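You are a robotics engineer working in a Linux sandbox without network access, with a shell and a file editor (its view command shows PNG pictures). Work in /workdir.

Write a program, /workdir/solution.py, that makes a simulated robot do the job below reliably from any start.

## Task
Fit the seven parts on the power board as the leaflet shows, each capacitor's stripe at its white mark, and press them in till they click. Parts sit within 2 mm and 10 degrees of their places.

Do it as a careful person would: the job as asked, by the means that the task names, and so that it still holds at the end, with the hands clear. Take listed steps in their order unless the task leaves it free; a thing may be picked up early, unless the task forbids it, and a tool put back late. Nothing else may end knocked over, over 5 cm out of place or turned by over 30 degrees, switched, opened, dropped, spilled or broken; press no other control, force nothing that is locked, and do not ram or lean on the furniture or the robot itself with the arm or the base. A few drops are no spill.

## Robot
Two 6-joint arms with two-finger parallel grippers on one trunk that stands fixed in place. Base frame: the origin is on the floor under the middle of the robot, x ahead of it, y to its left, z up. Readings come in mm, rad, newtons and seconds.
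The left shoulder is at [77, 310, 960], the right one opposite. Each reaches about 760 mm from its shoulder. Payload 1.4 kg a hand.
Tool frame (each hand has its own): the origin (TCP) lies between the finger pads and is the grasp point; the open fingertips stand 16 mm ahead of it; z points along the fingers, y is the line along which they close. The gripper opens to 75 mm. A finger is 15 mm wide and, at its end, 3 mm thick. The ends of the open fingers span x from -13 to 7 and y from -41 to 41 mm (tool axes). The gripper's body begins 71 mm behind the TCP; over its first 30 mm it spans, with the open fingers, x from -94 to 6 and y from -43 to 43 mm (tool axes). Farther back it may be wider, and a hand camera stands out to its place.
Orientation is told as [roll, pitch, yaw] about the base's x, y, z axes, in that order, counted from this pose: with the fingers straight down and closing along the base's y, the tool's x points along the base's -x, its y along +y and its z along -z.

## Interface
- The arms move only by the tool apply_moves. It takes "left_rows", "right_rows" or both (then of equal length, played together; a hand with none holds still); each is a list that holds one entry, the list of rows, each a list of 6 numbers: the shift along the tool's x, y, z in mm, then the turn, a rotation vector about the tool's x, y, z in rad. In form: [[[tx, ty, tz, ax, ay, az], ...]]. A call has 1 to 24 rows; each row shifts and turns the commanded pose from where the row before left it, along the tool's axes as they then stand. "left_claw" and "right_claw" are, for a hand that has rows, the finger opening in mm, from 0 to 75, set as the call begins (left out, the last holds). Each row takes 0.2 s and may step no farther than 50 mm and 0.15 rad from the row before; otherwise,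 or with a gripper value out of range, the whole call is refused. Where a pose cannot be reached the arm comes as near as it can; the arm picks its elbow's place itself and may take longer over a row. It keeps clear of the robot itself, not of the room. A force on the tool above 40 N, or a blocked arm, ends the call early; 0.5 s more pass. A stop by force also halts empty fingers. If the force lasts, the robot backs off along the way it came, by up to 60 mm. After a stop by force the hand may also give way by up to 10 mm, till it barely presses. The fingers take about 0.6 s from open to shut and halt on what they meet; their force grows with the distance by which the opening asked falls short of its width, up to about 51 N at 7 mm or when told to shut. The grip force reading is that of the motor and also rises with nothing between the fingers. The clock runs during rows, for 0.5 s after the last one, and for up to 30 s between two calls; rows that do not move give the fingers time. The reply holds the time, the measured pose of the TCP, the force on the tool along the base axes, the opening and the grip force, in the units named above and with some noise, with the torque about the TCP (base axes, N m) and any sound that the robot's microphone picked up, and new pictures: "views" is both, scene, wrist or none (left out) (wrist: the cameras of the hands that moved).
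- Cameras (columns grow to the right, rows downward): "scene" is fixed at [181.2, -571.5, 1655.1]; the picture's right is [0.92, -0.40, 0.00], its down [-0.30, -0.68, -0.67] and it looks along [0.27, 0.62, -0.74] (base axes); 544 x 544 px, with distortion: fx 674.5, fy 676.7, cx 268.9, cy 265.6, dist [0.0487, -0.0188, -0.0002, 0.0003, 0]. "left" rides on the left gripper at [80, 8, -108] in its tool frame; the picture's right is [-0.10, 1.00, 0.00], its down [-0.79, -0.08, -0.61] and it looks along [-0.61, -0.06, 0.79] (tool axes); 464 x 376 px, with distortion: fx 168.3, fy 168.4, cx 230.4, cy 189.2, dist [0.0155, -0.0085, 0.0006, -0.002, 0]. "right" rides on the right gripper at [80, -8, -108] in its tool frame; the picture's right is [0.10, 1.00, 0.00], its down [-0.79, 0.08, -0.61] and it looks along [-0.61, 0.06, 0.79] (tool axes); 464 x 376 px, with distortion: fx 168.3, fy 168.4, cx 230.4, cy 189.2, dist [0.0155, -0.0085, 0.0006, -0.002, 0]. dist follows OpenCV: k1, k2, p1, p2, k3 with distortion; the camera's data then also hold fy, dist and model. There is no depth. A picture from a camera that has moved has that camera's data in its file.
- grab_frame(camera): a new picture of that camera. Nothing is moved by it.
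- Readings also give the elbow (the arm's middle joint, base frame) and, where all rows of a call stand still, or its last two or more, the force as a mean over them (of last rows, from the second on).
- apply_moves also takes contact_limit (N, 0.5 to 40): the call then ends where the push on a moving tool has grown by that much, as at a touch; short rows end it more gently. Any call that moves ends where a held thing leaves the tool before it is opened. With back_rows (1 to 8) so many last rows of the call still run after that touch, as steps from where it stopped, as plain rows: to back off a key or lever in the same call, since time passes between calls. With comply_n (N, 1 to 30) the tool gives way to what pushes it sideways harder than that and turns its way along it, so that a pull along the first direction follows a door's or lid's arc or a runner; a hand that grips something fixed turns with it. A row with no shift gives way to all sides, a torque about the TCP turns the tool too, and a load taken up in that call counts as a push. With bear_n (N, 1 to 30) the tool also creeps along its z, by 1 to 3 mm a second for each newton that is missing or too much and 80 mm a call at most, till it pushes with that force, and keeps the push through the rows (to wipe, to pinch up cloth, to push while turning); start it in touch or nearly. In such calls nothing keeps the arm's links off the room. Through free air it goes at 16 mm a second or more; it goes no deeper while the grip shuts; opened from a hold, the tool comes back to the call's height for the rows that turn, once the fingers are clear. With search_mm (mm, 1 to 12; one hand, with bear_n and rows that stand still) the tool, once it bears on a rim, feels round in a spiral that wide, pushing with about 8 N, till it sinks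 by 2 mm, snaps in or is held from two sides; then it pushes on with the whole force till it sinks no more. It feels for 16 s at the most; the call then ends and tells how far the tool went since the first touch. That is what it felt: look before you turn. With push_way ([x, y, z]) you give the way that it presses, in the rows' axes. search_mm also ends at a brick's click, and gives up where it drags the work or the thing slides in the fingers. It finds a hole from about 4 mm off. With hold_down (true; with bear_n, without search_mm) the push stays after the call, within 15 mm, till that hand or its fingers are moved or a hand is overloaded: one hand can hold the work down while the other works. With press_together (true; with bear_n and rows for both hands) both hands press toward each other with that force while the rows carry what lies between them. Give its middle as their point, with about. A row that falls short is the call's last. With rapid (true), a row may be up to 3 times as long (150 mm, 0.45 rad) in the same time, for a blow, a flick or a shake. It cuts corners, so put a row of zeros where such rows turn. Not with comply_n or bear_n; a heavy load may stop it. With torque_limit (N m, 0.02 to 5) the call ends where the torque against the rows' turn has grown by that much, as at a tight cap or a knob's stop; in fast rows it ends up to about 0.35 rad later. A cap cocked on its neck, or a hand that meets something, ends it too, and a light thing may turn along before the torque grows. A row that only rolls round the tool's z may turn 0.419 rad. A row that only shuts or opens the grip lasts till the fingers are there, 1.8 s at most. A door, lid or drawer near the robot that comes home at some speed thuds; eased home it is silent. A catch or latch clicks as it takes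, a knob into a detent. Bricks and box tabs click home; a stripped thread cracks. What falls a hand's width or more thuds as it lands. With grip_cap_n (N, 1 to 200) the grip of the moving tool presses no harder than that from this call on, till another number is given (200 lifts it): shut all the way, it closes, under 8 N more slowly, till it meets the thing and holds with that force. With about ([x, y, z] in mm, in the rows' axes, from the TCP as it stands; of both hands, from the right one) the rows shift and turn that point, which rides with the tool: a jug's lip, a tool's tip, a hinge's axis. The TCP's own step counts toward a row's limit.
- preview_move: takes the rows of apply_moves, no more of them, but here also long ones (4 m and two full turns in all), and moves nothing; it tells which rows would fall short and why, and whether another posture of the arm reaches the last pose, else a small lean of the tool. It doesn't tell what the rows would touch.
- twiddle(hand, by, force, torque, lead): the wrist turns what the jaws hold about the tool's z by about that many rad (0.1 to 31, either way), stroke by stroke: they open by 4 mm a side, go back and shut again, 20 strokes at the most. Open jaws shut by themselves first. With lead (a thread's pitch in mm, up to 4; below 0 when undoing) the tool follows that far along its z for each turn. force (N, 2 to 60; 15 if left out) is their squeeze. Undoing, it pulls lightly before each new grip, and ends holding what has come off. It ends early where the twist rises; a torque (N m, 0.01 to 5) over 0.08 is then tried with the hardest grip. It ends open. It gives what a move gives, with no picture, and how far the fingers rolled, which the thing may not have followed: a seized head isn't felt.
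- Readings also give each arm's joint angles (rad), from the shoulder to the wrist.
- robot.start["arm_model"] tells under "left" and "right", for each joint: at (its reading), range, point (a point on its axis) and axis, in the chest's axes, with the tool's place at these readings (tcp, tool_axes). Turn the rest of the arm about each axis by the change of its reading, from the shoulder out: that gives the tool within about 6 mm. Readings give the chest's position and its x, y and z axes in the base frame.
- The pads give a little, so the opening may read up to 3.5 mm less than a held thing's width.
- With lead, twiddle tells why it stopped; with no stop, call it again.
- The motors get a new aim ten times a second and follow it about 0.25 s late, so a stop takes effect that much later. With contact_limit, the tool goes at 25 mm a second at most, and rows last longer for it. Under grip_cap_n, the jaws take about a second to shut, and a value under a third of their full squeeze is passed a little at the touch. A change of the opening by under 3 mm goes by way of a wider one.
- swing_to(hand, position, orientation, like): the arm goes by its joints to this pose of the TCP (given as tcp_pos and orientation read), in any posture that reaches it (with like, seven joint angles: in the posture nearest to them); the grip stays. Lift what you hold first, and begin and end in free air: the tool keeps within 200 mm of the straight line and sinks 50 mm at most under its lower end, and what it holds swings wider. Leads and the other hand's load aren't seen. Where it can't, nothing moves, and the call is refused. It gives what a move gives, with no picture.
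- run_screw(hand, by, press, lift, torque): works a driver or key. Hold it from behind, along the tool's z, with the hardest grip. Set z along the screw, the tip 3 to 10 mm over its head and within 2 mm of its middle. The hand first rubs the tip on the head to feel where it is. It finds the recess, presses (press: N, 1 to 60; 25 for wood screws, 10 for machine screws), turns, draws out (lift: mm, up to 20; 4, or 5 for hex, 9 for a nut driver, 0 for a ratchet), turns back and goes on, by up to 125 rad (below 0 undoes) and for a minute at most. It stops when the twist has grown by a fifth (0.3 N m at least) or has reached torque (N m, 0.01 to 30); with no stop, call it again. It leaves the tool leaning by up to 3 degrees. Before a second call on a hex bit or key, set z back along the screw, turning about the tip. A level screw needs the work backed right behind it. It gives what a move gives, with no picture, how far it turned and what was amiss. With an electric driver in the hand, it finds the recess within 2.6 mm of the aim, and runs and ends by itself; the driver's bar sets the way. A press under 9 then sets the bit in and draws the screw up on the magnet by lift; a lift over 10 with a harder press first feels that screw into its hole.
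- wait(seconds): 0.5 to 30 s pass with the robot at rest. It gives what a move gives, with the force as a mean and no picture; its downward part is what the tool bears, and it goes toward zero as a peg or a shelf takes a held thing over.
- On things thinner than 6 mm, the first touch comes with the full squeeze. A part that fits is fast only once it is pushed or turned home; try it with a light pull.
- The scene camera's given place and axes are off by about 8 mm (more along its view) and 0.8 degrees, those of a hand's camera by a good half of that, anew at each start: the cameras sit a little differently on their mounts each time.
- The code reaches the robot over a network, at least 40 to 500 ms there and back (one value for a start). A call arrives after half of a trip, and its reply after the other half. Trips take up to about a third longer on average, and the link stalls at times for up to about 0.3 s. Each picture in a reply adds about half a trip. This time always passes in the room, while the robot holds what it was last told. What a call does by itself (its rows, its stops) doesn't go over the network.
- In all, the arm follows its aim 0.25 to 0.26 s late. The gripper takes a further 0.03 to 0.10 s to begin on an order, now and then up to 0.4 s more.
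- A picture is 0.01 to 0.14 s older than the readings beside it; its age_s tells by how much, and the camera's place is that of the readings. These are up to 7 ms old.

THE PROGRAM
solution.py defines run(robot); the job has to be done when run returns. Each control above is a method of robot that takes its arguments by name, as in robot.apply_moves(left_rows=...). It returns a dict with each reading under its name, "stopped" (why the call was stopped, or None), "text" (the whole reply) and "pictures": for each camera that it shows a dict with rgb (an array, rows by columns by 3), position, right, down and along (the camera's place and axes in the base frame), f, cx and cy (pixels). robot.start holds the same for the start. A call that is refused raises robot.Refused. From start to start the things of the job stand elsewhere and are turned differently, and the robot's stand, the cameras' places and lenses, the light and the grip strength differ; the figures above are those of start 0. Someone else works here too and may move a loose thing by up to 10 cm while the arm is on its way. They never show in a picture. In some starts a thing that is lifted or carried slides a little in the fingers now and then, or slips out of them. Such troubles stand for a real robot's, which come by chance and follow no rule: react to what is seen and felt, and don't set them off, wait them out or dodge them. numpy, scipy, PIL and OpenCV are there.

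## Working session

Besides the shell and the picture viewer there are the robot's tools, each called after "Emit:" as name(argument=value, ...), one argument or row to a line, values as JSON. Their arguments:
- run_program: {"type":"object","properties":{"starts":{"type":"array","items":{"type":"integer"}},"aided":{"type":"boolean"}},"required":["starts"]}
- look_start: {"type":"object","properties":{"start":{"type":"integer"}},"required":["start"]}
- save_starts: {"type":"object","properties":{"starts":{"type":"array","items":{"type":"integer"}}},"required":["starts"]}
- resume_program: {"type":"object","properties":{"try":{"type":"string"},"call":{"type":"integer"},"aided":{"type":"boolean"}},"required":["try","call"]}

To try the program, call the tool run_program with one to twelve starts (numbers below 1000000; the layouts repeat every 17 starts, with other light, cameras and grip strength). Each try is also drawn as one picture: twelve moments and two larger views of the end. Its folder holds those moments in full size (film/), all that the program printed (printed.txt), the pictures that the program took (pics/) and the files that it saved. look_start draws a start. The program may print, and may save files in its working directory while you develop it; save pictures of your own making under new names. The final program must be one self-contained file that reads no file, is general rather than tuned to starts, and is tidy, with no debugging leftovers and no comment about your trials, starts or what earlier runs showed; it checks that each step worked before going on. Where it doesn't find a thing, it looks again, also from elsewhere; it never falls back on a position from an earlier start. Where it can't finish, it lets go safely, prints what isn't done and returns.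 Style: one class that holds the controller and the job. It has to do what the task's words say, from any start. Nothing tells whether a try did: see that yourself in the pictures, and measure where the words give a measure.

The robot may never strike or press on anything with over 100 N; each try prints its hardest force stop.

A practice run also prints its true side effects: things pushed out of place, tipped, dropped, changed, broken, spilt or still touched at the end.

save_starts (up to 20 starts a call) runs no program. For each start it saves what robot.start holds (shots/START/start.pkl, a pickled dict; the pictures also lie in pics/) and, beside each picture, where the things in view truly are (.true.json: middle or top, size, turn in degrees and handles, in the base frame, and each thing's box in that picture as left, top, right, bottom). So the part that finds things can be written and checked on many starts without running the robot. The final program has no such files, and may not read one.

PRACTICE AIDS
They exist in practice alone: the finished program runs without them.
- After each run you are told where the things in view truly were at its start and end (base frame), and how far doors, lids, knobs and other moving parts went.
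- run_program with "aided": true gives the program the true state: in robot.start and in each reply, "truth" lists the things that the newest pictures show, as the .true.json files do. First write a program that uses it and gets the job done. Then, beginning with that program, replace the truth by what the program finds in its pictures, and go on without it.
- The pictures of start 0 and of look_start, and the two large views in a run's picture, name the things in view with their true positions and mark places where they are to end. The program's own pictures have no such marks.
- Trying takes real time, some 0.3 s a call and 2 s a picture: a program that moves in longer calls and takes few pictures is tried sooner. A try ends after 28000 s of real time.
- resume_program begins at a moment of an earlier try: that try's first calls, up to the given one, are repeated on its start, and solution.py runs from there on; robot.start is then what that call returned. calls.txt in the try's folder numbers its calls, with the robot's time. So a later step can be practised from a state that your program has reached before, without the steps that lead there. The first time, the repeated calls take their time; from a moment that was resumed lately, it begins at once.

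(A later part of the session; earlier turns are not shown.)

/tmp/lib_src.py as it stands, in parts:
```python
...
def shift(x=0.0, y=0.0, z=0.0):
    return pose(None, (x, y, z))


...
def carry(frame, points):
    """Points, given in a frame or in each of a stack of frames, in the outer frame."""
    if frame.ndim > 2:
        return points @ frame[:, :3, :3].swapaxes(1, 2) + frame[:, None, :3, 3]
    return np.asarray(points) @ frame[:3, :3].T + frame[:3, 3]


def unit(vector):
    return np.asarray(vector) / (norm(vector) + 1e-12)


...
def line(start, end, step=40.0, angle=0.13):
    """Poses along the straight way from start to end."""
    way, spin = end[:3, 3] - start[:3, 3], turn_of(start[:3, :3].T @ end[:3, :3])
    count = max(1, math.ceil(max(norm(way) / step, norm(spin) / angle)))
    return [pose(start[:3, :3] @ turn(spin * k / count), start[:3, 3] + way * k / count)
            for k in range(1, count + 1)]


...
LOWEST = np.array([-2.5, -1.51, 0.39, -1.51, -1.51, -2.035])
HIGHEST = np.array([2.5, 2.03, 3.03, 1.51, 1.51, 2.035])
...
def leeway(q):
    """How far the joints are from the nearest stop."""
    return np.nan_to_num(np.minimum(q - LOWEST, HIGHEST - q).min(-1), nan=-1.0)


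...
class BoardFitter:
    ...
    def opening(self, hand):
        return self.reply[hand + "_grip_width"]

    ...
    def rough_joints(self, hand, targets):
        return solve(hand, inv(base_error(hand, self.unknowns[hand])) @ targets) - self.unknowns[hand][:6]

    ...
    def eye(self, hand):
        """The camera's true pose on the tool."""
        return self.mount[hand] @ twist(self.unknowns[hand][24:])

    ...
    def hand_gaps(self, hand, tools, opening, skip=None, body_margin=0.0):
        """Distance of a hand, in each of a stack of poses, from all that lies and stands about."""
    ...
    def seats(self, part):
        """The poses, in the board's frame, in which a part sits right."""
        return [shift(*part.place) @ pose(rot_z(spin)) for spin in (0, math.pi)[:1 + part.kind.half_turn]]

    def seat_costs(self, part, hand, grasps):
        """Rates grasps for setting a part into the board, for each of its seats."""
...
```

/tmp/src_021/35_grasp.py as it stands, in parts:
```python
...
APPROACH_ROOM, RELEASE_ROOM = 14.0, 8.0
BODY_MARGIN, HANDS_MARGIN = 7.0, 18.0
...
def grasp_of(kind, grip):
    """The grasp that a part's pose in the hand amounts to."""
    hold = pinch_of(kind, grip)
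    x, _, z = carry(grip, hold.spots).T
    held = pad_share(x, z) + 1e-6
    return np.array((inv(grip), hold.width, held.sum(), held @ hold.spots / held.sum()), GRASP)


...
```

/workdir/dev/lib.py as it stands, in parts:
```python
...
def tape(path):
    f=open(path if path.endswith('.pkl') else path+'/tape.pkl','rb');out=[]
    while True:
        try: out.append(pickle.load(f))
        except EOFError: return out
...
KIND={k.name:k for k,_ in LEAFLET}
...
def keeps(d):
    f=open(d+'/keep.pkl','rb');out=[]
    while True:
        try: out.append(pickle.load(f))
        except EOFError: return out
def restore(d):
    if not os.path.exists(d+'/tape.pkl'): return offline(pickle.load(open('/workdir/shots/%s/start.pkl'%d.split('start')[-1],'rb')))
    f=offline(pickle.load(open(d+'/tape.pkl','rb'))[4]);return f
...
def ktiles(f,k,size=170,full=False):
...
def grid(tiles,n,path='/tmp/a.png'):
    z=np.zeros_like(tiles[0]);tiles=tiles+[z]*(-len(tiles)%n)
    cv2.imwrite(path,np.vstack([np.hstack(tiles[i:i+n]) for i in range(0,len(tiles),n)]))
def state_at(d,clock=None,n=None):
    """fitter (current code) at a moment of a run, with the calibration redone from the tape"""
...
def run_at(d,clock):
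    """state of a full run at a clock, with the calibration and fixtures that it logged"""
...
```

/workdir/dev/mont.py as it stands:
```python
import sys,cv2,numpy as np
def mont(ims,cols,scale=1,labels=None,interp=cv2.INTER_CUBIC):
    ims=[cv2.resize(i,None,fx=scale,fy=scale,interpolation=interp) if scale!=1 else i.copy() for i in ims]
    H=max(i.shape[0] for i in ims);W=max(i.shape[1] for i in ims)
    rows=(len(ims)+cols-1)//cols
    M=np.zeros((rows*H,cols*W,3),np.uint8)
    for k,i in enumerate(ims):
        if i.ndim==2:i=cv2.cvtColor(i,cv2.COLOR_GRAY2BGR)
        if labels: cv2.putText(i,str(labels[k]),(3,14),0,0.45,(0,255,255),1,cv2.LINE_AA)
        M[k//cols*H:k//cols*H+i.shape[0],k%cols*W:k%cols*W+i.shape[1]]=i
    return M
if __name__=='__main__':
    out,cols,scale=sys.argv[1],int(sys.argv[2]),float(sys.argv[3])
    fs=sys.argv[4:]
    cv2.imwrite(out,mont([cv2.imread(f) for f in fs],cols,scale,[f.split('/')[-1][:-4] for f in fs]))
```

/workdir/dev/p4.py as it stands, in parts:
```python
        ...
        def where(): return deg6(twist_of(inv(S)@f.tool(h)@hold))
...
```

```bash
cd /workdir; cat > /tmp/x.py <<'E'
exec(open('/workdir/dev/lib.py').read())
d='/workdir/runs/021_start1801';f=run_at(d,367);K=[k for k in keeps(d) if k[0]=='inspect' and k[1]<368];k=K[-1]
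for p in f.parts[:2]: p.pose=f.board@f.seats(p)[0];p.seated=True
part=f.parts[2];print(part.place,f.parts[3].place)
for grip in k[6],k[7]:
    g=grasp_of(part.kind,grip)[None];print(f.seat_costs(part,'right',g))
    tools=f.board@f.seats(part)[0]@g['tool'];print(tools[0]);print(f.rough_joints('right',tools),f.rough_joints('right',shift(z=45)@tools),leeway(f.rough_joints('right',tools)),f.hand_gaps('right',tools,round(13+RELEASE_ROOM),part,BODY_MARGIN))
print(LOWEST,HIGHEST)
E
timeout 550 python3 /tmp/x.py; cat src/35_grasp.py
```

```text
(44, 29) (44, 2)
[[2.4]]
[[ -0.89  -0.39   0.24 549.05]
 [ -0.38   0.92   0.1  -99.74]
 [ -0.26   0.    -0.97 810.85]
 [  0.     0.     0.     1.  ]]
[[ 0.4   1.12  0.78  0.96  0.01 -0.01]] [[ 0.4   1.13  0.59  1.14  0.01 -0.01]] [0.39] [3.2]
[[inf]]
[[ -0.92  -0.33   0.22 549.84]
 [ -0.32   0.94   0.09 -99.53]
 [ -0.24   0.01  -0.97 812.  ]
 [  0.     0.     0.     1.  ]]
[[ 0.39  1.16  0.7   1.02 -0.   -0.07]] [[ 0.39  1.2   0.44  1.23  0.   -0.07]] [0.31] [4.27]
[-2.5  -1.51  0.39 -1.51 -1.51 -2.04] [2.5  2.03 3.03 1.51 1.51 2.04]
# ---------------------------------------------------------------- grasps

GRASP = np.dtype([("tool", float, (4, 4)), ("width", float), ("area", float), ("centre", float, 3)])
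APPROACH_ROOM, RELEASE_ROOM = 14.0, 8.0
BODY_MARGIN, HANDS_MARGIN = 7.0, 18.0
STAND_OFF, HOVER = 34.0, 45.0
PASSING, LAYING_DOWN, PAIRS = 1.5, 11.5, 24000
SETBACKS = 12
STAR_POINTS = [rot_z(k * 165 * DEG)[:, 0] * np.interp(k, (0, 1, 3, 11, 14), (0, 0.7, 1.4, 1.2, 0.15)) for k in range(15)]
STAR = np.vstack([np.linspace(a, b, 4)[1:] for a, b in zip(STAR_POINTS, STAR_POINTS[1:])])
SIDES = np.array([unit(way) for way in itertools.product((-2, -1, 0, 1, 2), repeat=3) if 2 in np.abs(way)])


def grasps_of(kind):
    """The ways to grip a part: the tool's pose in its frame, the opening, the area held and that area's centre."""
    found = []
    for hold, side, angle in itertools.product(kind.pinches, (1, -1), range(0, 360, 15)):
        across, along = side * hold.way, turn(hold.way * angle * DEG) @ np.roll(hold.way, 1)
        axes, middle = np.c_[np.cross(across, along), across, along], hold.spots.mean(0)
        spots, points = (hold.spots - middle) @ axes, (kind.points - middle) @ axes
        wider = points[abs(points[:, 1]) > hold.width / 2 + 0.7]
        x, z = (grid.reshape(-1, 1) for grid in np.meshgrid(np.arange(-15.5, 18, 1.5), np.arange(-27, 0.1, 1.5)))
        held = pad_share(spots[:, 0] - x, spots[:, 2] - z)
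        free = (off_pad(wider[:, 0] - x, wider[:, 2] - z) > 1.5).all(1)
        for k in np.flatnonzero(free & (held.sum(1) > max(14, kind.radius - 2))):
            found.append((pose(axes, middle + axes @ (x[k, 0], 0, z[k, 0])), hold.width, held[k].sum(),
                          held[k] @ hold.spots / held[k].sum()))
    return np.array(found, GRASP)


def spun(grasps, angles):
    """The grasps, turned about the part's own axis by each of the angles."""
    result = np.tile(grasps, (len(angles), 1))
    for row, angle in zip(result, angles):
        row["tool"], row["centre"] = pose(rot_z(angle)) @ row["tool"], row["centre"] @ rot_z(angle).T
    return result.ravel()


def pinch_of(kind, grip):
    return max(kind.pinches, key=lambda hold: abs(hold.way @ grip[1, :3]))


def grasp_of(kind, grip):
    """The grasp that a part's pose in the hand amounts to."""
    hold = pinch_of(kind, grip)
    x, _, z = carry(grip, hold.spots).T
    held = pad_share(x, z) + 1e-6
    return np.array((inv(grip), hold.width, held.sum(), held @ hold.spots / held.sum()), GRASP)


def centred(kind, grip):
    """A part's pose in the hand, once the fingers have brought it to their middle and squared it up."""
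    way, centre = pinch_of(kind, grip).way, grasp_of(kind, grip)["centre"]
    if kind.round:
        way, centre = grip[1, :3] * (1, 1, 0), centre * UP
    way, centre = grip[:3, :3] @ way, carry(grip, centre)
    return pose(turn_between(way, (0, np.sign(way[1]), 0)), centre * (1, 0, 1)) @ pose(None, -centre) @ grip


def followed(kind, tool, old, new):
    """A tool's pose, moved along with a part from old to new; a round part's spin doesn't count."""
    if kind.round:
        new = pose(turn_between(old[:3, 2], new[:3, 2]) @ old[:3, :3], new[:3, 3])
    return new @ inv(old) @ tool


def passing_costs(hand, give, takes, eye):
    """Rates the other hand's grasps on a part that hand holds by the grasp give; inf where the hands would meet.

    eye is the place of the other hand's camera on its tool: it should see the part, and not against the hand."""
    costs, width = np.full(len(takes), np.inf), round(float(give["width"]))
    for opening in np.unique(takes["width"]):
        some, opening = np.flatnonzero(takes["width"] == opening), round(opening)
        across = inv(give["tool"]) @ takes["tool"][some]
        giving, taking = (hand, width, RELEASE_ROOM / 2), (OTHER[hand], opening, APPROACH_ROOM / 2 - 2)
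        tips = finger_points(*taking[1:]).reshape(4, 4, -1, 3)[::3, ::2, -5:].reshape(-1, 3)
        clear = finger_distance(carry(across, tips), *giving[1:]).min(1) > 2
        some, across, gaps = some[clear], across[clear], []
        for frames, one, two in ((across, taking, giving), (inv(across), giving, taking)):
            fingers, body = carry(frames, finger_points(*one[1:])), carry(frames, body_points(*one[:2]))
            gaps += [finger_distance(fingers, *two[1:]),
                     body_distance(np.hstack([fingers[:, ::5], body]), *two[:2]) - HANDS_MARGIN]
        gaps = np.hstack(gaps).min(1)
        centre = carry(inv(give["tool"]), takes["centre"][some])
        ray = centre - carry(across, eye[None])[:, 0]
        sight = centre[:, None] + ray[:, None] * np.r_[-0.7:-0.05:0.05, 0.15:1:0.1][:, None]
        blocked = np.clip(1 - hand_distance(sight, hand, width) / 8, 0, 1)
        costs[some] = (np.where(gaps > 2, 9 / np.maximum(gaps, 1), np.inf)
                       + 2 * blocked[:, :13].max(1) + 0.7 * blocked[:, 13:].max(1))
    return costs
```

```bash
cd /workdir; cat > /tmp/y.py <<'E'
exec(open('/workdir/dev/lib.py').read())
for d in sorted(glob.glob('/workdir/runs/02[01]_start*')):
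    T=tape(d);last={}
    for x in T:
        for u in x[4].get('truth') or []:
            if u['name'] in KIND and u['centre'][2]>792 and u['centre'][2]<807 and u['tilt']<8:
                last[(u['name'][:5],round(u['centre'][0]/13.5) if u['name'][0]=='s' else 0)]=(x[0],u['name'][:5],u['centre'][0],u['yaw'],u['tilt'])
    S=sorted([v for v in last.values() if v[1]=='small'],key=lambda v:-v[0])[:2]
    print(d[-4:],[(round(v[3]+90),round(v[4])) for v in sorted(S,key=lambda v:-v[2])],[(v[1],round((v[3]+180)%180-90)) for v in last.values() if v[1]!='small'])
    del T
E
timeout 550 python3 /tmp/y.py; sed -n 60,160p src/30_parts.py
```

```text
1768 [(2, 0), (-3, 0)] [('barre', -2), ('ring ', -1), ('trans', -2), ('heat ', -2), ('large', 4)]
1769 [(5, 0), (-3, 0)] [('barre', 2), ('ring ', 1), ('trans', 1), ('heat ', -2), ('large', 1)]
1770 [(-1, 0), (4, 0)] [('barre', -1), ('ring ', -3), ('trans', 1), ('heat ', -2), ('large', 3)]
1771 [(0, 0), (2, 0)] [('barre', -2), ('ring ', 1), ('trans', -2), ('heat ', 1), ('large', 1)]
1772 [(0, 0), (-4, 0)] [('barre', -2), ('ring ', 1), ('trans', 0), ('heat ', -1), ('large', -1)]
1775 [(4, 0), (4, 0)] [('barre', -3), ('ring ', -2), ('trans', 0), ('heat ', -3), ('large', 2)]
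1776 [(-2, 0), (-8, 0)] [('barre', 0), ('ring ', 0), ('trans', 0), ('heat ', -2), ('large', -1)]
1777 [(0, 0), (9, 0)] [('barre', -2), ('ring ', -1), ('trans', 1), ('heat ', -1), ('large', 0)]
1779 [(1, 0), (6, 0)] [('barre', 0), ('ring ', -1), ('trans', -1), ('heat ', -2), ('large', 5)]
1781 [(2, 0), (3, 0)] [('barre', 2), ('ring ', 1), ('trans', -1), ('heat ', 1), ('large', 1)]
1782 [(3, 0), (-2, 0)] [('barre', -3), ('ring ', -3), ('trans', 0), ('heat ', 1), ('large', 0)]
1783 [(0, 0), (3, 0)] [('barre', -3), ('ring ', -1), ('trans', -2), ('heat ', -1), ('large', -2)]
1785 [(2, 0), (1, 0)] [('barre', -1), ('ring ', -3), ('trans', -1), ('heat ', 2), ('large', -2)]
1787 [(2, 0), (2, 0)] [('ring ', 0), ('trans', -1)]
1790 [(0, 0), (2, 0)] [('barre', 2), ('ring ', 0), ('trans', 0), ('heat ', 2), ('large', 0)]
1791 [(3, 0), (6, 0)] [('barre', -2), ('ring ', 3), ('trans', 1), ('heat ', -2), ('large', 1)]
1792 [(1, 0), (3, 0)] [('barre', 0), ('ring ', 1), ('trans', 0), ('heat ', 0), ('large', 0)]
1793 [(0, 0), (1, 0)] [('barre', 1), ('ring ', -1), ('trans', -2), ('heat ', 1), ('large', -2)]
1794 [(2, 0), (3, 0)] [('barre', 2), ('ring ', -1), ('trans', 0), ('heat ', -2), ('large', 0)]
1795 [(0, 0), (4, 0)] [('barre', -1), ('ring ', 1), ('trans', 0), ('heat ', 2), ('large', 0)]
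1796 [(0, 0), (7, 0)] [('barre', 2), ('ring ', 2), ('trans', 0), ('heat ', 0), ('large', 1)]
1797 [(-1, 0), (-2, 0)] [('barre', -2), ('ring ', 0), ('trans', -1), ('heat ', 1), ('large', 0)]
1799 [(0, 0), (1, 0)] [('barre', 0), ('ring ', 2), ('trans', -2), ('heat ', 1), ('large', -2)]
1801 [(2, 0), (6, 0)] [('barre', 0), ('ring ', -1), ('trans', 0), ('heat ', -2), ('large', 0)]
        surface = box_points(body.half, 5.5)
        if body.axis is not None:
            across = [k for k in range(3) if k != body.axis]
            surface[:, across] /= np.maximum(norm(surface[:, across], axis=1) / body.half[across[0]], 1)[:, None]
        points.append(surface + body.middle)
    points = np.vstack(points)
    low, high = points[len(tips):].min(0), points[len(tips):].max(0)
    middle = (low + high) / 2
    materials = ["white" if face >= STRIPE else solid.material for solid in solids for face in range(FACES)]
    shades = [MATERIALS[material] for material in materials]
    return Record(name=name, solids=solids, tips=tips, bodies=bodies, points=points, half_turn=half_turn,
                  pinches=pinches, twins=twins,
                  middle=middle, half=(high - low) / 2, height=high[2], radius=norm(points - middle, axis=1).max(),
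                  round=len(bodies) == 1 and bodies[0].axis is not None, rests=resting_ways(points, middle),
                  materials=np.array([list(MATERIALS).index(material) for material in materials]),
                  colours=np.array([colour for colour, _, _ in shades]),
                  spreads=np.array([(light, hue, hue * 0.6) for _, light, hue in shades]))


def capacitor(name, material, radius, height, pitch):
    can = rod(material, 2, (0, 0, height / 2), radius - 0.15, height, stripe=31.5 * DEG)
    return make_kind(name, [can, rod("metal", 2, (0, 0, height - 0.4), 0.7 * radius, 1.0)],
                     [(0, -pitch / 2), (0, pitch / 2)], [can], [pinch(0, (-radius, radius), ((-2, 2), (0, height)))],
                     flips(can.middle, (0, 180, 0), *((0, 0, spin) for spin in range(60, 360, 60))))


def barrel_jack():
    body, nose = slab("black", (-11, 7), (-6.3, 6.3), (0.2, 11)), rod("metal", 0, (9, 0, 5.9), 4.5, 4)
    solids = [body, nose, rod("black", 0, (10.6, 0, 5.9), 2.75, 1.0), slab("metal", (-8.5, -6.2), (-6.6, 6.6), (3.1, 11.2)),
              slab("metal", (-0.5, 3.5), (-1, 1), (10, 11.1))]
    pins = [(-7.4, 0), (2.6, 0), (-2.4, -4.5)]
    return make_kind("barrel jack", solids, pins, [body, nose],
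                     [pinch(0, (-11, 11), ((-3, 3), (2, 10))), pinch(1, (-6.5, 6.5), ((-11, 7), (0, 11))),
                      pinch(2, (-PIN_LENGTH, 11), *(((x - 1.5, x + 1.4), (y - 1.5, y + 1.4)) for x, y in pins), force=12)],
                     flips((0, 0, 5.7), (90, 0, 0), (180, 0, 0), (270, 0, 0), (0, 0, 180)))


def ring_choke():
    base = slab("black", (-10.7, 10.7), (-6.7, 6.7), (0, 3))
    solids = [base]
    for angle in np.arange(14) * 360 / 14:
        wound = abs(math.sin(angle * DEG)) > 0.3
        x, z = 7.1 * math.sin(angle * DEG), 13.6 + 7.1 * math.cos(angle * DEG)
        solids.append(rod("copper" if wound else "green", 1, (x, 0, z), 3.1, 8 if wound else 5.8))
    return make_kind("ring choke", solids, [(-7.5, 0), (7.5, 0)], [base, rod("copper", 1, (0, 0, 13.6), 10.4, 10)],
                     [pinch(0, (-10.7, 10.7), ((-5, 5), (11.3, 15.3)), ((-7, 7), (0, 3))),
                      pinch(1, (-5, 5), ((-7, 7), (6, 21)))], flips((0, 0, 12), (0, 180, 0)), half_turn=True)


def transformer():
    base, core = slab("black", (-13, 13), (-13, 13), (0, 3.9)), slab("black", (-14.9, 14.9), (-5.9, 5.9), (3.9, 25.1))
    winding = slab("yellow", (-9.6, 9.6), (-11.2, 11.2), (5.5, 21.2))
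    solids = [base, core, winding, slab("yellow", (-15.1, 15.1), (-4.3, 4.3), (5.8, 25.3)),
              rod("red", 2, (0, -8.2, 21.3), 2.3, 0.8)]
    return make_kind("transformer", solids, [(-4, 10), (4, 10), (-9, -10), (9, -10)], [base, core, winding],
                     [pinch(0, (-15, 15), ((-6, 6), (4, 25))), pinch(1, (-11.5, 11.5), ((-9, 9), (6, 21)))],
                     flips((0, 0, 12), (0, 0, 180)))


def heat_sink():
    chip = slab("black", (-5.1, 5.1), (-7.3, -2.6), (0, 13.5))
    solids = [slab("metal", (-12.3, 12.3), (-2.6, 0.5), (0, 27.5)), chip, slab("metal", (-5.1, 5.1), (-3.6, -2.6), (13.5, 20.4)),
              rod("black", 1, (0, -4.7, 17.1), 2.55, 2)]
    solids += [slab("metal", (x - 0.7, x + 0.7), (0.5, 7.4), (0, 27.5)) for x in np.linspace(-11.6, 11.6, 6)]
    pins = [(-9, -1.2), (9, -1.2), (0, -5.7)]
    return make_kind("heat sink", solids, pins, [slab("metal", (-12, 12), (-2.6, 7.4), (0, 27.5)), chip],
                     [pinch(0, (-12, 12), ((-2.7, 7.3), (0, 27))), pinch(1, (-7.5, 7.5), ((-5, 5), (0, 13))),
                      pinch(2, (-PIN_LENGTH, 27), *(((x - 2, x + 1.9), (y - 1.5, y + 1.4)) for x, y in pins), force=15)],
                     flips((0, 2.4, 13.5), (180, 0, 0), (0, 180, 0), (0, 0, 180)))


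JACK, CHOKE, TRANSFORMER, HEAT_SINK = barrel_jack(), ring_choke(), transformer(), heat_sink()
SMALL_CAP = capacitor("small capacitor", "blue", 6.5, 20.9, 5)
LARGE_CAP = capacitor("large capacitor", "black", 11, 31.5, 10)
# The leaflet's steps: what goes where on the board.
LEAFLET = [(JACK, (52.4, -28)), (CHOKE, (-43, -26)), (SMALL_CAP, (44, 29)), (SMALL_CAP, (44, 2)),
           (TRANSFORMER, (0, 20)), (HEAT_SINK, (3, -26.3)), (LARGE_CAP, (-44, 20))]


def part_distance(kind, points):
    """Distance of points, given in the part's frame, from its body."""
    nearest = np.inf
    for body in kind.bodies:
        local, half = points - body.middle, body.half
        if body.axis is not None:
            across = [k for k in range(3) if k != body.axis]
            local = np.stack([norm(local[..., across], axis=-1), local[..., body.axis]], -1)
            half = half[[across[0], body.axis]]
        nearest = np.minimum(nearest, box_distance(local, half))
    return nearest


def grown(kind, margin):
    """A part's bodies with a margin all round."""
    return [Record(axis=body.axis, middle=body.middle, half=body.half + margin, stripe=0) for body in kind.bodies]


def fixture(frame, half):
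    return Record(pose=frame, back=inv(frame), half=np.array(half, float))
```

```bash
cd /workdir; cat dev/aimval.py | head -40; cat > /tmp/y.py <<'E'
exec(open('/workdir/dev/lib.py').read())
for d in sorted(glob.glob('/workdir/runs/02[01]_start*')):
    L=open(d+'/out.txt').read().split('\n');T=tape(d);K=keeps(d)
    for i,l in enumerate(L):
        if 'CYCLE small capacitor 0' in l:
            t=float(l.split()[0]);g=[x for x in L[:i] if ' grip ' in x][-1];ins=[x for x in L[:i] if ' inspect ' in x][-1]
            j=next(j for j in range(i,len(L)) if 'released' in L[j] or '!!!' in L[j]);t1=float(L[j].split()[0])
            k=[k for k in K if k[0]=='grip' and k[1]<=t+1][-1];grip=k[7]
            seq=[]
            for x in T:
                r=x[4]
                if t-1<=r.get('clock',0)<=t1+3 and r.get('truth') and x[1]=='apply_moves':
                    tcp=np.array(r[k[4]+'_tcp_pos']);c=[u for u in r['truth'] if u['name']=='small capacitor']
                    if c: u=min(c,key=lambda u:norm(tcp-u['centre']));seq.append('%d%s'%(round(u['yaw']+90),'*'*('snap' in r['text'] or 'click' in r['text'])))
            m=re.search(r'yaw (\S+)/(\S+)',g)
            sd=ins.split('sd [')[1].split(']')[0].split()[3:]
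            print(d[-4:],k[4][0],'stripe in tool',np.round(grip[:3,1],1),'est-true',int(m[1])-int(m[2]),'sd',sd,' '.join(seq[:1]+['..']+seq[-7:]))
    del T,K
E
timeout 550 python3 /tmp/y.py
```

```text
exec(open('/workdir/dev/lib.py').read())
def collect(batches):
    out=[]
    for d in sorted(sum((glob.glob(f'/workdir/runs/{b}_start*') for b in batches),[])):
        if not os.path.exists(d+'/keep.pkl') or not os.path.exists(d+'/tape.pkl'): continue
        T=tape(d);K=keeps(d)
        tr={round(r['clock'],1):r['truth'] for *_,r in T if r.get('truth') and 'clock' in r}
        last={}
        for c in sorted(tr):
            for t in tr[c]: last.setdefault(t['name'],{}).setdefault(c,[]).append(t)
        # true board from seated parts
        est=[]
        for kind,place in LEAFLET:
            if kind.name not in last: continue
            for t in last[kind.name][max(last[kind.name])]:
                off=rot_z(-90*DEG)@np.r_[place,0];b=np.array(t['centre'])-off
                if norm((b-K[-1][3][:3,3])[:2])<14 and t['tilt']<2: est.append(b[:2])
        if len(est)<3: continue
        est=np.array(est);B=est[norm(est-np.median(est,0),axis=1)<2.5].mean(0)
        L=[l.split() for l in open(d+'/out.txt')]
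        step=-1;aims=[]
        for i,w in enumerate(L):
            if len(w)>2 and w[1]=='=====': step+=1
            if len(w)>2 and w[1]=='CYCLE' and ' 0 [' in ' '.join(w[:6]): aims.append((float(w[0]),step,'aim'))
            if len(w)>2 and w[1]=='stand': aims.append((float(w[0]),step,'stand'))
        for c,step,what in aims:
            js=[j for j,k in enumerate(K) if k[0]==('grip' if what=='aim' else 'stand') and abs(k[1]-c)<.6]
            if not js: continue
            j=js[-1];k=K[j];i=j
            while K[i][0] in('grip','stand'): i-=1
            cs=[x for x in tr if x<=k[1]+.06]
            ts=[t for t in tr[max(cs)] if t['name']==k[8]]
            if not ts: continue
            seat=np.r_[B,0]+rot_z(-90*DEG)@np.r_[LEAFLET[step][1],0]
            t=min(ts,key=lambda t:norm((t['centre']-seat)[:2]))
            out.append(Record(d=d,step=step,what=what,k=k,before=K[i][2:4],true=(t["centre"]-seat)[:2],z=t["centre"][2]-BOARD_Z,yaw=t['yaw'],tilt=t['tilt']))
    return out
if __name__=='__main__':
    A=collect(sys.argv[1:]);pickle.dump(A,open('/tmp/aims.pkl','wb'));print(len(A))
1768 l stripe in tool [-0.9  0.1  0.5] est-true 2 sd ['0.47', '0.52', '0.91'] -1 .. -1 -5 0* 2 2 2 2
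1768 r stripe in tool [-1.  -0.1  0.2] est-true 1 sd ['0.37', '0.94', '1.37'] 0 .. 0 -4* -3 -1 -3 -3 -3
1769 r stripe in tool [-0.9  0.4  0. ] est-true -1 sd ['0.26', '0.94', '1.14'] 0 .. 0 -3 2* 4 4 5 5
1769 l stripe in tool [-0.1  1.   0. ] est-true 4 sd ['0.74', '0.69', '1.14'] 0 .. 0 -7* -6 -3 -3 -3 -3
1770 r stripe in tool [-1.  -0.1  0.3] est-true -1 sd ['0.27', '0.6', '0.93'] 2 .. 2* -4 -2 0 -1 -1 -1
1770 r stripe in tool [-1.   0.   0.3] est-true -1 sd ['0.27', '0.6', '0.93'] 2 .. 3* -1 2 4 4 4 4
1771 r stripe in tool [-0.9 -0.   0.5] est-true -1 sd ['0.45', '0.47', '0.46'] -1 .. -1 -3* -3 0 0 0 0
1771 r stripe in tool [-1.  -0.   0.3] est-true -1 sd ['0.45', '0.47', '0.46'] 0 .. 0 -4 -1* 2 2 2 2
1772 r stripe in tool [-0.9 -0.4  0.2] est-true 1 sd ['0.42', '0.89', '0.49'] 1 .. 1 -4 -2* 0 0 0 0
1772 r stripe in tool [-1.  0. -0.] est-true 4 sd ['0.29', '0.81', '1.17'] -1 .. -1 -7* -5 -4 -4 -4 -4
1775 r stripe in tool [-0.8 -0.5  0.5] est-true -5 sd ['0.91', '0.66', '1.33'] 13 .. 13 1 1* 4 4 4 4
1775 r stripe in tool [-1.  -0.1  0.2] est-true -4 sd ['0.45', '1.12', '1.65'] 4 .. 5 0 0* 4 4 4 4
1776 l stripe in tool [-0.9 -0.1  0.5] est-true 0 sd ['0.45', '0.5', '0.89'] -1 .. -1 -4* -5 -2 -2 -2 -2
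1776 r stripe in tool [-1. -0.  0.] est-true 0 sd ['0.23', '0.57', '1.01'] -2 .. -10 -9 -13* -10 -10 -10 -10
1777 r stripe in tool [-0.9 -0.   0.5] est-true -1 sd ['0.57', '1.01', '0.57'] -2 .. -2 -4* -1 0 0 0 0
1777 r stripe in tool [-1.  -0.   0.3] est-true -4 sd ['0.57', '1.01', '0.57'] 4 .. 4 6* 3 7 8 9 9
1779 r stripe in tool [-0.9 -0.3  0.3] est-true -2 sd ['0.57', '0.75', '1.5'] 0 .. 0 -3* 0 1 1 1 1
1779 r stripe in tool [-1.  -0.1  0.3] est-true -5 sd ['0.57', '0.75', '1.5'] 4 .. 4 1* 2 6 6 6 6
1781 r stripe in tool [-0.9  0.   0.5] est-true -2 sd ['0.54', '0.77', '1.05'] 1 .. 1 -2 -1* 2 2 2 2
1781 r stripe in tool [-1.  -0.   0.2] est-true -2 sd ['0.54', '0.77', '1.05'] -1 .. 3* -2 1 3 3 3 3
1782 l stripe in tool [-0.2  0.9  0.2] est-true 1 sd ['1.35', '0.94', '1.34'] 1 .. 1 -4* 1 2 2 3 3
1782 l stripe in tool [-0.9  0.3  0.2] est-true 1 sd ['0.45', '0.71', '1.27'] -1 .. -1 -5 -3* -2 -2 -2 -2
1783 l stripe in tool [-0.9  0.   0.5] est-true 0 sd ['0.55', '0.61', '1.08'] 0 .. 0 -4* -2 0 0 0 0
1783 r stripe in tool [-0.8 -0.4  0.5] est-true -1 sd ['0.55', '0.61', '1.08'] 1 .. 3* -2 1 3 2 3 3
1785 r stripe in tool [-1.  -0.   0.2] est-true 1 sd ['0.49', '1.2', '2.02'] 1 .. 1 3* 2 2 2 2
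1785 l stripe in tool [-0.9 -0.   0.5] est-true 1 sd ['0.46', '0.6', '0.96'] 1 .. 1 3* 2 1 1 1
1787 r stripe in tool [-0.9 -0.3  0.3] est-true 0 sd ['0.49', '0.71', '1.21'] 0 .. 0 3* 1 2 2 2
1787 l stripe in tool [-0.5  0.8  0.5] est-true 0 sd ['0.95', '0.61', '1.02'] 0 .. 3 1 1 4 -1 2 2
1787 r stripe in tool [-0.8  0.3  0.5] est-true -2 sd ['0.48', '0.7', '0.88'] 2 .. 4 -1 3* 2 2 2 2
1790 l stripe in tool [-0.6 -0.8  0.3] est-true 0 sd ['0.75', '0.49', '1.14'] 1 .. 0 2 -2* 0 0 0 0
1790 l stripe in tool [-0.6  0.7  0.4] est-true 0 sd ['0.63', '0.91', '1.09'] 1 .. 3 -2 3* 2 2 2 2
1791 r stripe in tool [-0.8  0.4  0.4] est-true -2 sd ['0.61', '0.55', '0.97'] 1 .. 3 -1 4* 3 3 3 3
1791 r stripe in tool [-1.  -0.   0.3] est-true -4 sd ['0.3', '0.53', '1.02'] 3 .. 4 4 6* 5 6 6 6
1792 r stripe in tool [-0.9  0.   0.5] est-true -1 sd ['0.46', '0.51', '0.9'] 1 .. 1 3 -2* 1 1 1 1
1792 r stripe in tool [-1.  -0.   0.3] est-true -1 sd ['0.46', '1.1', '1.62'] 1 .. 4 -2 3* 3 3 3 3
1793 r stripe in tool [-0.9  0.   0.5] est-true 0 sd ['0.39', '0.4', '0.79'] -1 .. 1 -4 1* 0 0 0 0
1793 r stripe in tool [-1.  -0.1  0. ] est-true -2 sd ['0.22', '1.05', '1.41'] 1 .. 4 -1 2* 1 1 1 1
1794 r stripe in tool [-0.9 -0.3  0.3] est-true 0 sd ['0.55', '0.84', '1.48'] 0 .. 0 3* 2 2 2 2
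1794 r stripe in tool [-1.  -0.   0.3] est-true -2 sd ['0.26', '0.55', '0.9'] 2 .. 0 4 2* 3 3 3 3
1795 r stripe in tool [-0.9 -0.3  0.2] est-true 2 sd ['0.51', '0.58', '1.'] -1 .. -1 2 -3* 0 0 0 0
1795 r stripe in tool [-1.  -0.   0.3] est-true 0 sd ['0.38', '0.8', '1.41'] 1 .. 5 3 -3 2 0 1 1
1795 r stripe in tool [-1.   0.   0.3] est-true -1 sd ['0.34', '0.93', '1.3'] 2 .. 2 4* 3 4 4 4
1796 r stripe in tool [-0.9 -0.4  0.2] est-true -1 sd ['0.52', '0.58', '1.26'] 0 .. 0 1* 0 0 0 0
1796 r stripe in tool [-1.  -0.   0.3] est-true -6 sd ['0.51', '0.96', '1.66'] 5 .. 6 8 4* 6 6 7 7
1797 l stripe in tool [-0.3 -0.9 -0.2] est-true -1 sd ['0.91', '0.6', '1.3'] 0 .. 0 3 -3* -1 -1 -1 -1
1797 l stripe in tool [-0.9 -0.1  0.5] est-true -1 sd ['0.42', '0.52', '0.9'] 0 .. -3 1 -1* -1 -2 -2 -2
1799 l stripe in tool [-0.9  0.2  0.5] est-true 1 sd ['0.71', '0.64', '1.22'] -1 .. -1 1* 0 0 0 0
1799 r stripe in tool [-0.1  1.  -0.1] est-true 0 sd ['0.99', '1.07', '1.01'] 1 .. 1 2* 1 1 1 1
1801 r stripe in tool [-0.9  0.3  0.3] est-true -3 sd ['0.59', '0.87', '1.3'] 3 .. 3 6* 5 6 6 6
1801 r stripe in tool [0.1 1.  0.1] est-true -1 sd ['1.', '0.79', '0.95'] 1 .. 1 3* 2 2 2 2
```

```bash
cd /workdir; cat > /tmp/y.py <<'E'
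exec(open('/workdir/dev/lib.py').read())
tiles=[]
for s,idx in (('1796',(-2,-1)),('1791',(-1,)),('1801',(1,)),('1794',(-1,))):
    d='/workdir/runs/021_start'+s;f=restore(d);K=[k for k in keeps(d) if k[0]=='inspect' and k[8]=='small capacitor']
    for i in idx:
        tiles+=ktiles(f,K[i],220)
        k=K[i];v=k[5][1];e=(inv(v.other)@f.eye(v.hand))[:3,3];w=unit(carry(inv(k[7]),e));print(s,k[1],'view in part frame',w,np.degrees(np.arctan2(w[0],w[1])))
grid(tiles,4)
E
timeout 550 python3 /tmp/y.py; grep "inspect small\|grip right small" runs/021_start1796/out.txt | cut -c1-260;  grep "confirm small" runs/021_start1796/out.txt | cut -c1-260
```

```text
1796 534.7 view in part frame [ 0.07 -0.96 -0.25] 175.7088246732131
1796 546.1 view in part frame [ 0.1  -0.97 -0.22] 173.9457722950802
1791 741.8 view in part frame [-0.13 -0.97 -0.22] -172.5515811764017
1801 421.6 view in part frame [ 0.64 -0.6  -0.48] 133.4217617278675
1794 595.2 view in part frame [-0.16 -0.95 -0.25] -170.65811719837083
484 inspect small capacitor [ 0.33  0.39  0.24 -0.02 -0.15  0.86] sd [0.46 0.22 0.7  0.52 0.58 1.26] miss 0.09 1248 [-1364, -952, -531, -673, -794, -929, -1038] [0] [0.46 1.17 0.6 ] vs [-5.8 -7.2  1.1] yaw -159/-158 tilt 66/66
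491 grip right small capacitor [-0.3  -0.24 -0.39 -0.19  0.01  0.13] miss 0.09 478 -87.26 vs [-4.4 -9.5  2.5] yaw -91/-90 tilt 0/0
535 inspect small capacitor [-1.02  0.09 -0.22 -1.08  4.19 -5.92] sd [0.49 0.23 0.65 0.55 0.9  1.64] miss 0.29 1590 [-441, -155, -95, -179, -121, -192, -152] [0, 249] [-1.08  0.11 -0.08] vs [-8.6 -8.1  3.3] yaw -158/-156 tilt 48/45
546 inspect small capacitor [-0.37 -0.22  0.2   0.56 -2.6   3.61] sd [0.49 0.23 0.65 0.51 0.96 1.66] miss 0.25 1556 [-691, -284, -320, -203, -270, -359, -276, -252] [0] [-3.04  0.24 -1.45] vs [-8.9 -8.6  3.3] yaw -161/-156 tilt 46/45
552 grip right small capacitor [-0.86 -0.1  -0.58  0.05  0.15 -0.02] miss 0.07 427 -68.36 vs [-8.2 -8.8  1.5] yaw -91/-85 tilt 0/1
565 grip right small capacitor [-2.38 -0.03  0.64  0.07  0.8  -0.04] miss 0.06 419 -0.22 vs [ -6.8 -10.3  -1.1] yaw -90/-84 tilt 1/2
456 confirm small capacitor [ 1.07  1.31  0.16  0.15 -0.25  0.45] miss 0.12 0.07 520 -1589.74 [0] vs [ -9.9 -11.8   0.4] yaw -95/-95 tilt 0/0
460 confirm small capacitor [-0.13  0.21 -0.22  0.14  0.07  0.08] miss 0.11 0.06 592 -1812.77 [0] vs [-10.  -11.6   0.2] yaw -95/-95 tilt 0/0
504 confirm small capacitor [-3.78 -1.17 -1.26 -0.6  -0.06 -2.6 ] miss 0.10 0.10 503 -1176.50 [0] vs [-15.  -15.   -1.2] yaw -10/-5 tilt 1/0
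508 confirm small capacitor [ 1.77  0.37  1.67  0.12  0.17 -1.64] miss 0.12 0.11 622 -909.38 [0] vs [-12.2 -14.6   0.5] yaw -11/-4 tilt 1/0
```

View /tmp/a.png

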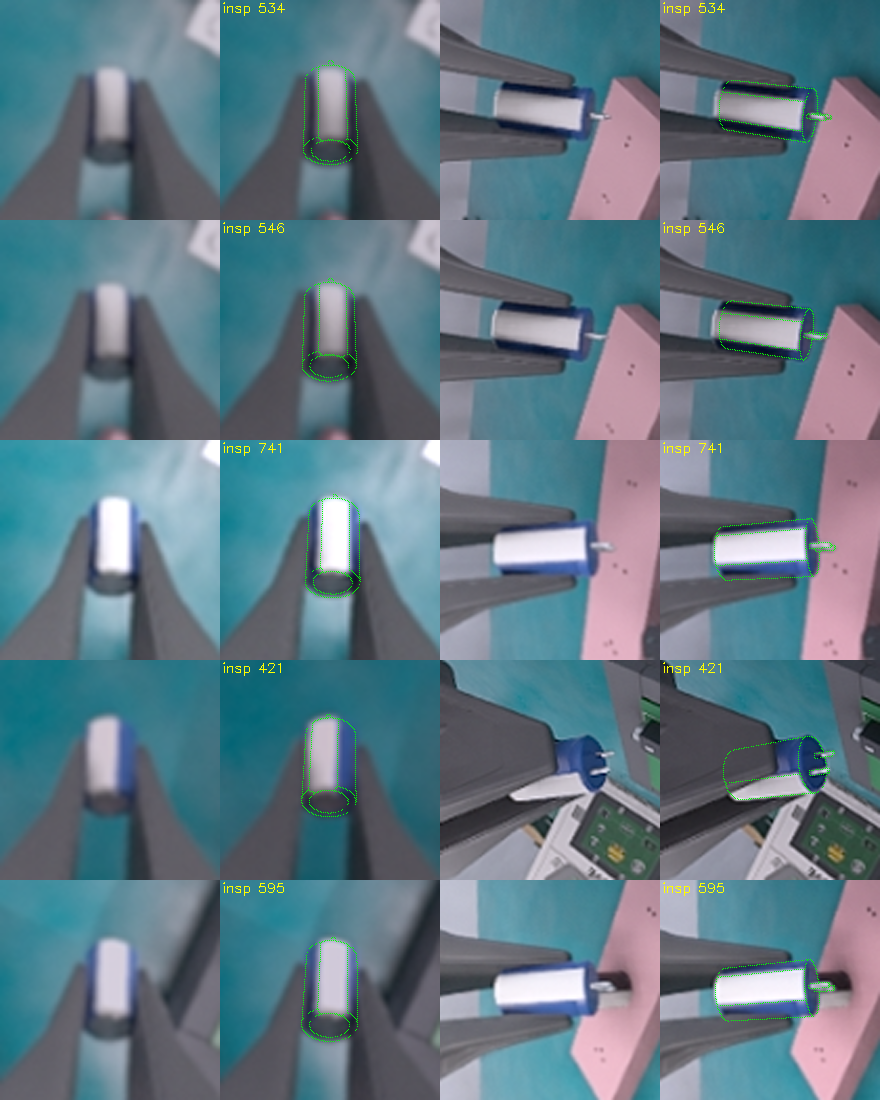

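```bash
cd /workdir; cat > /workdir/dev/expo.py <<'E'
exec(open('/workdir/dev/lib.py').read())
tiles=[]
for d in sorted(sum((glob.glob(p) for p in sys.argv[1:]),[])):
    f=state_at(d);T=f.T;K=keeps(d);bx,by=K[-1][3][:2,3];edge=bx-245;P=[]
    im=np.full((400,260,3),255,np.uint8);px=lambda p:(int((p[0]-150)/2),int((p[1]+400)/2))
    cv2.line(im,px((edge,-400)),px((edge,400)),(0,0,255));cv2.rectangle(im,px((bx-59,by-84)),px((bx+59,by+84)),(0,160,0))
    for n,F in f.paths.items():
        for h,W in F.items():
            if T[n][2].get(h+'_claw')==0 and T[n-1][4].get(h+'_grip_width',T[n][4].get(h+'_grip_width',0))>5:
                for a,b in zip(W,W[1:]):
                    if norm(a[:3,3]-b[:3,3])>4 or norm(a[:3,:3]-b[:3,:3])>.08:
                        P.append(b[:3,3]);c=int(np.clip((b[2,3]-840)*2,0,255));cv2.line(im,px(a[:3,3]),px(b[:3,3]),(255-c,0,c))
    P=np.array(P);dist=P[:,0]-edge;s=50*np.sqrt((P[:,2]-760)/120);p=np.where(dist>0,.5*np.exp(-dist/s),1-.5*np.exp(dist/20))
    print(d[-4:],'edge %.0f rows %d meanP %.1f%% sum %.1f  dist pct'%(edge,len(P),100*p.mean(),p.sum()),np.percentile(dist,[1,5,25,50]).round(),'z',np.percentile(P[:,2],[50,90,99]).round())
    cv2.putText(im,d[-4:],(2,12),0,.45,(0,0,0));tiles.append(im);del f,T,K
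grid(tiles,6)
E
timeout 550 python3 dev/expo.py '/workdir/runs/021_start*'
```

```text
1785 edge 234 rows 606 meanP 1.4% sum 8.3  dist pct [ 65.  86. 155. 214.] z [836. 879. 919.]
1787 edge 277 rows 1110 meanP 4.5% sum 50.1  dist pct [ 26.  48.  95. 142.] z [850. 897. 952.]
1790 edge 227 rows 935 meanP 1.8% sum 16.8  dist pct [ 76.  96. 141. 185.] z [856. 900. 972.]
1791 edge 224 rows 872 meanP 1.3% sum 11.2  dist pct [ 68.  99. 161. 211.] z [837. 885. 933.]
1792 edge 190 rows 722 meanP 1.1% sum 7.7  dist pct [ 78. 108. 181. 207.] z [841. 882. 932.]
1793 edge 182 rows 835 meanP 1.1% sum 9.6  dist pct [ 43. 131. 166. 207.] z [859. 898. 934.]
1794 edge 282 rows 695 meanP 2.5% sum 17.2  dist pct [ 33.  61. 119. 213.] z [821. 869. 905.]
1795 edge 179 rows 933 meanP 0.3% sum 3.3  dist pct [137. 167. 217. 245.] z [820. 898. 962.]
1796 edge 229 rows 607 meanP 1.0% sum 6.1  dist pct [113. 123. 154. 219.] z [848. 887. 915.]
1797 edge 129 rows 1022 meanP 0.3% sum 3.5  dist pct [142. 188. 223. 251.] z [ 860.  918. 1204.]
1799 edge 190 rows 1094 meanP 1.4% sum 15.6  dist pct [ 58. 127. 166. 196.] z [860. 903. 949.]
1801 edge 279 rows 585 meanP 1.4% sum 8.3  dist pct [ 60.  82. 181. 218.] z [823. 885. 959.]
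```

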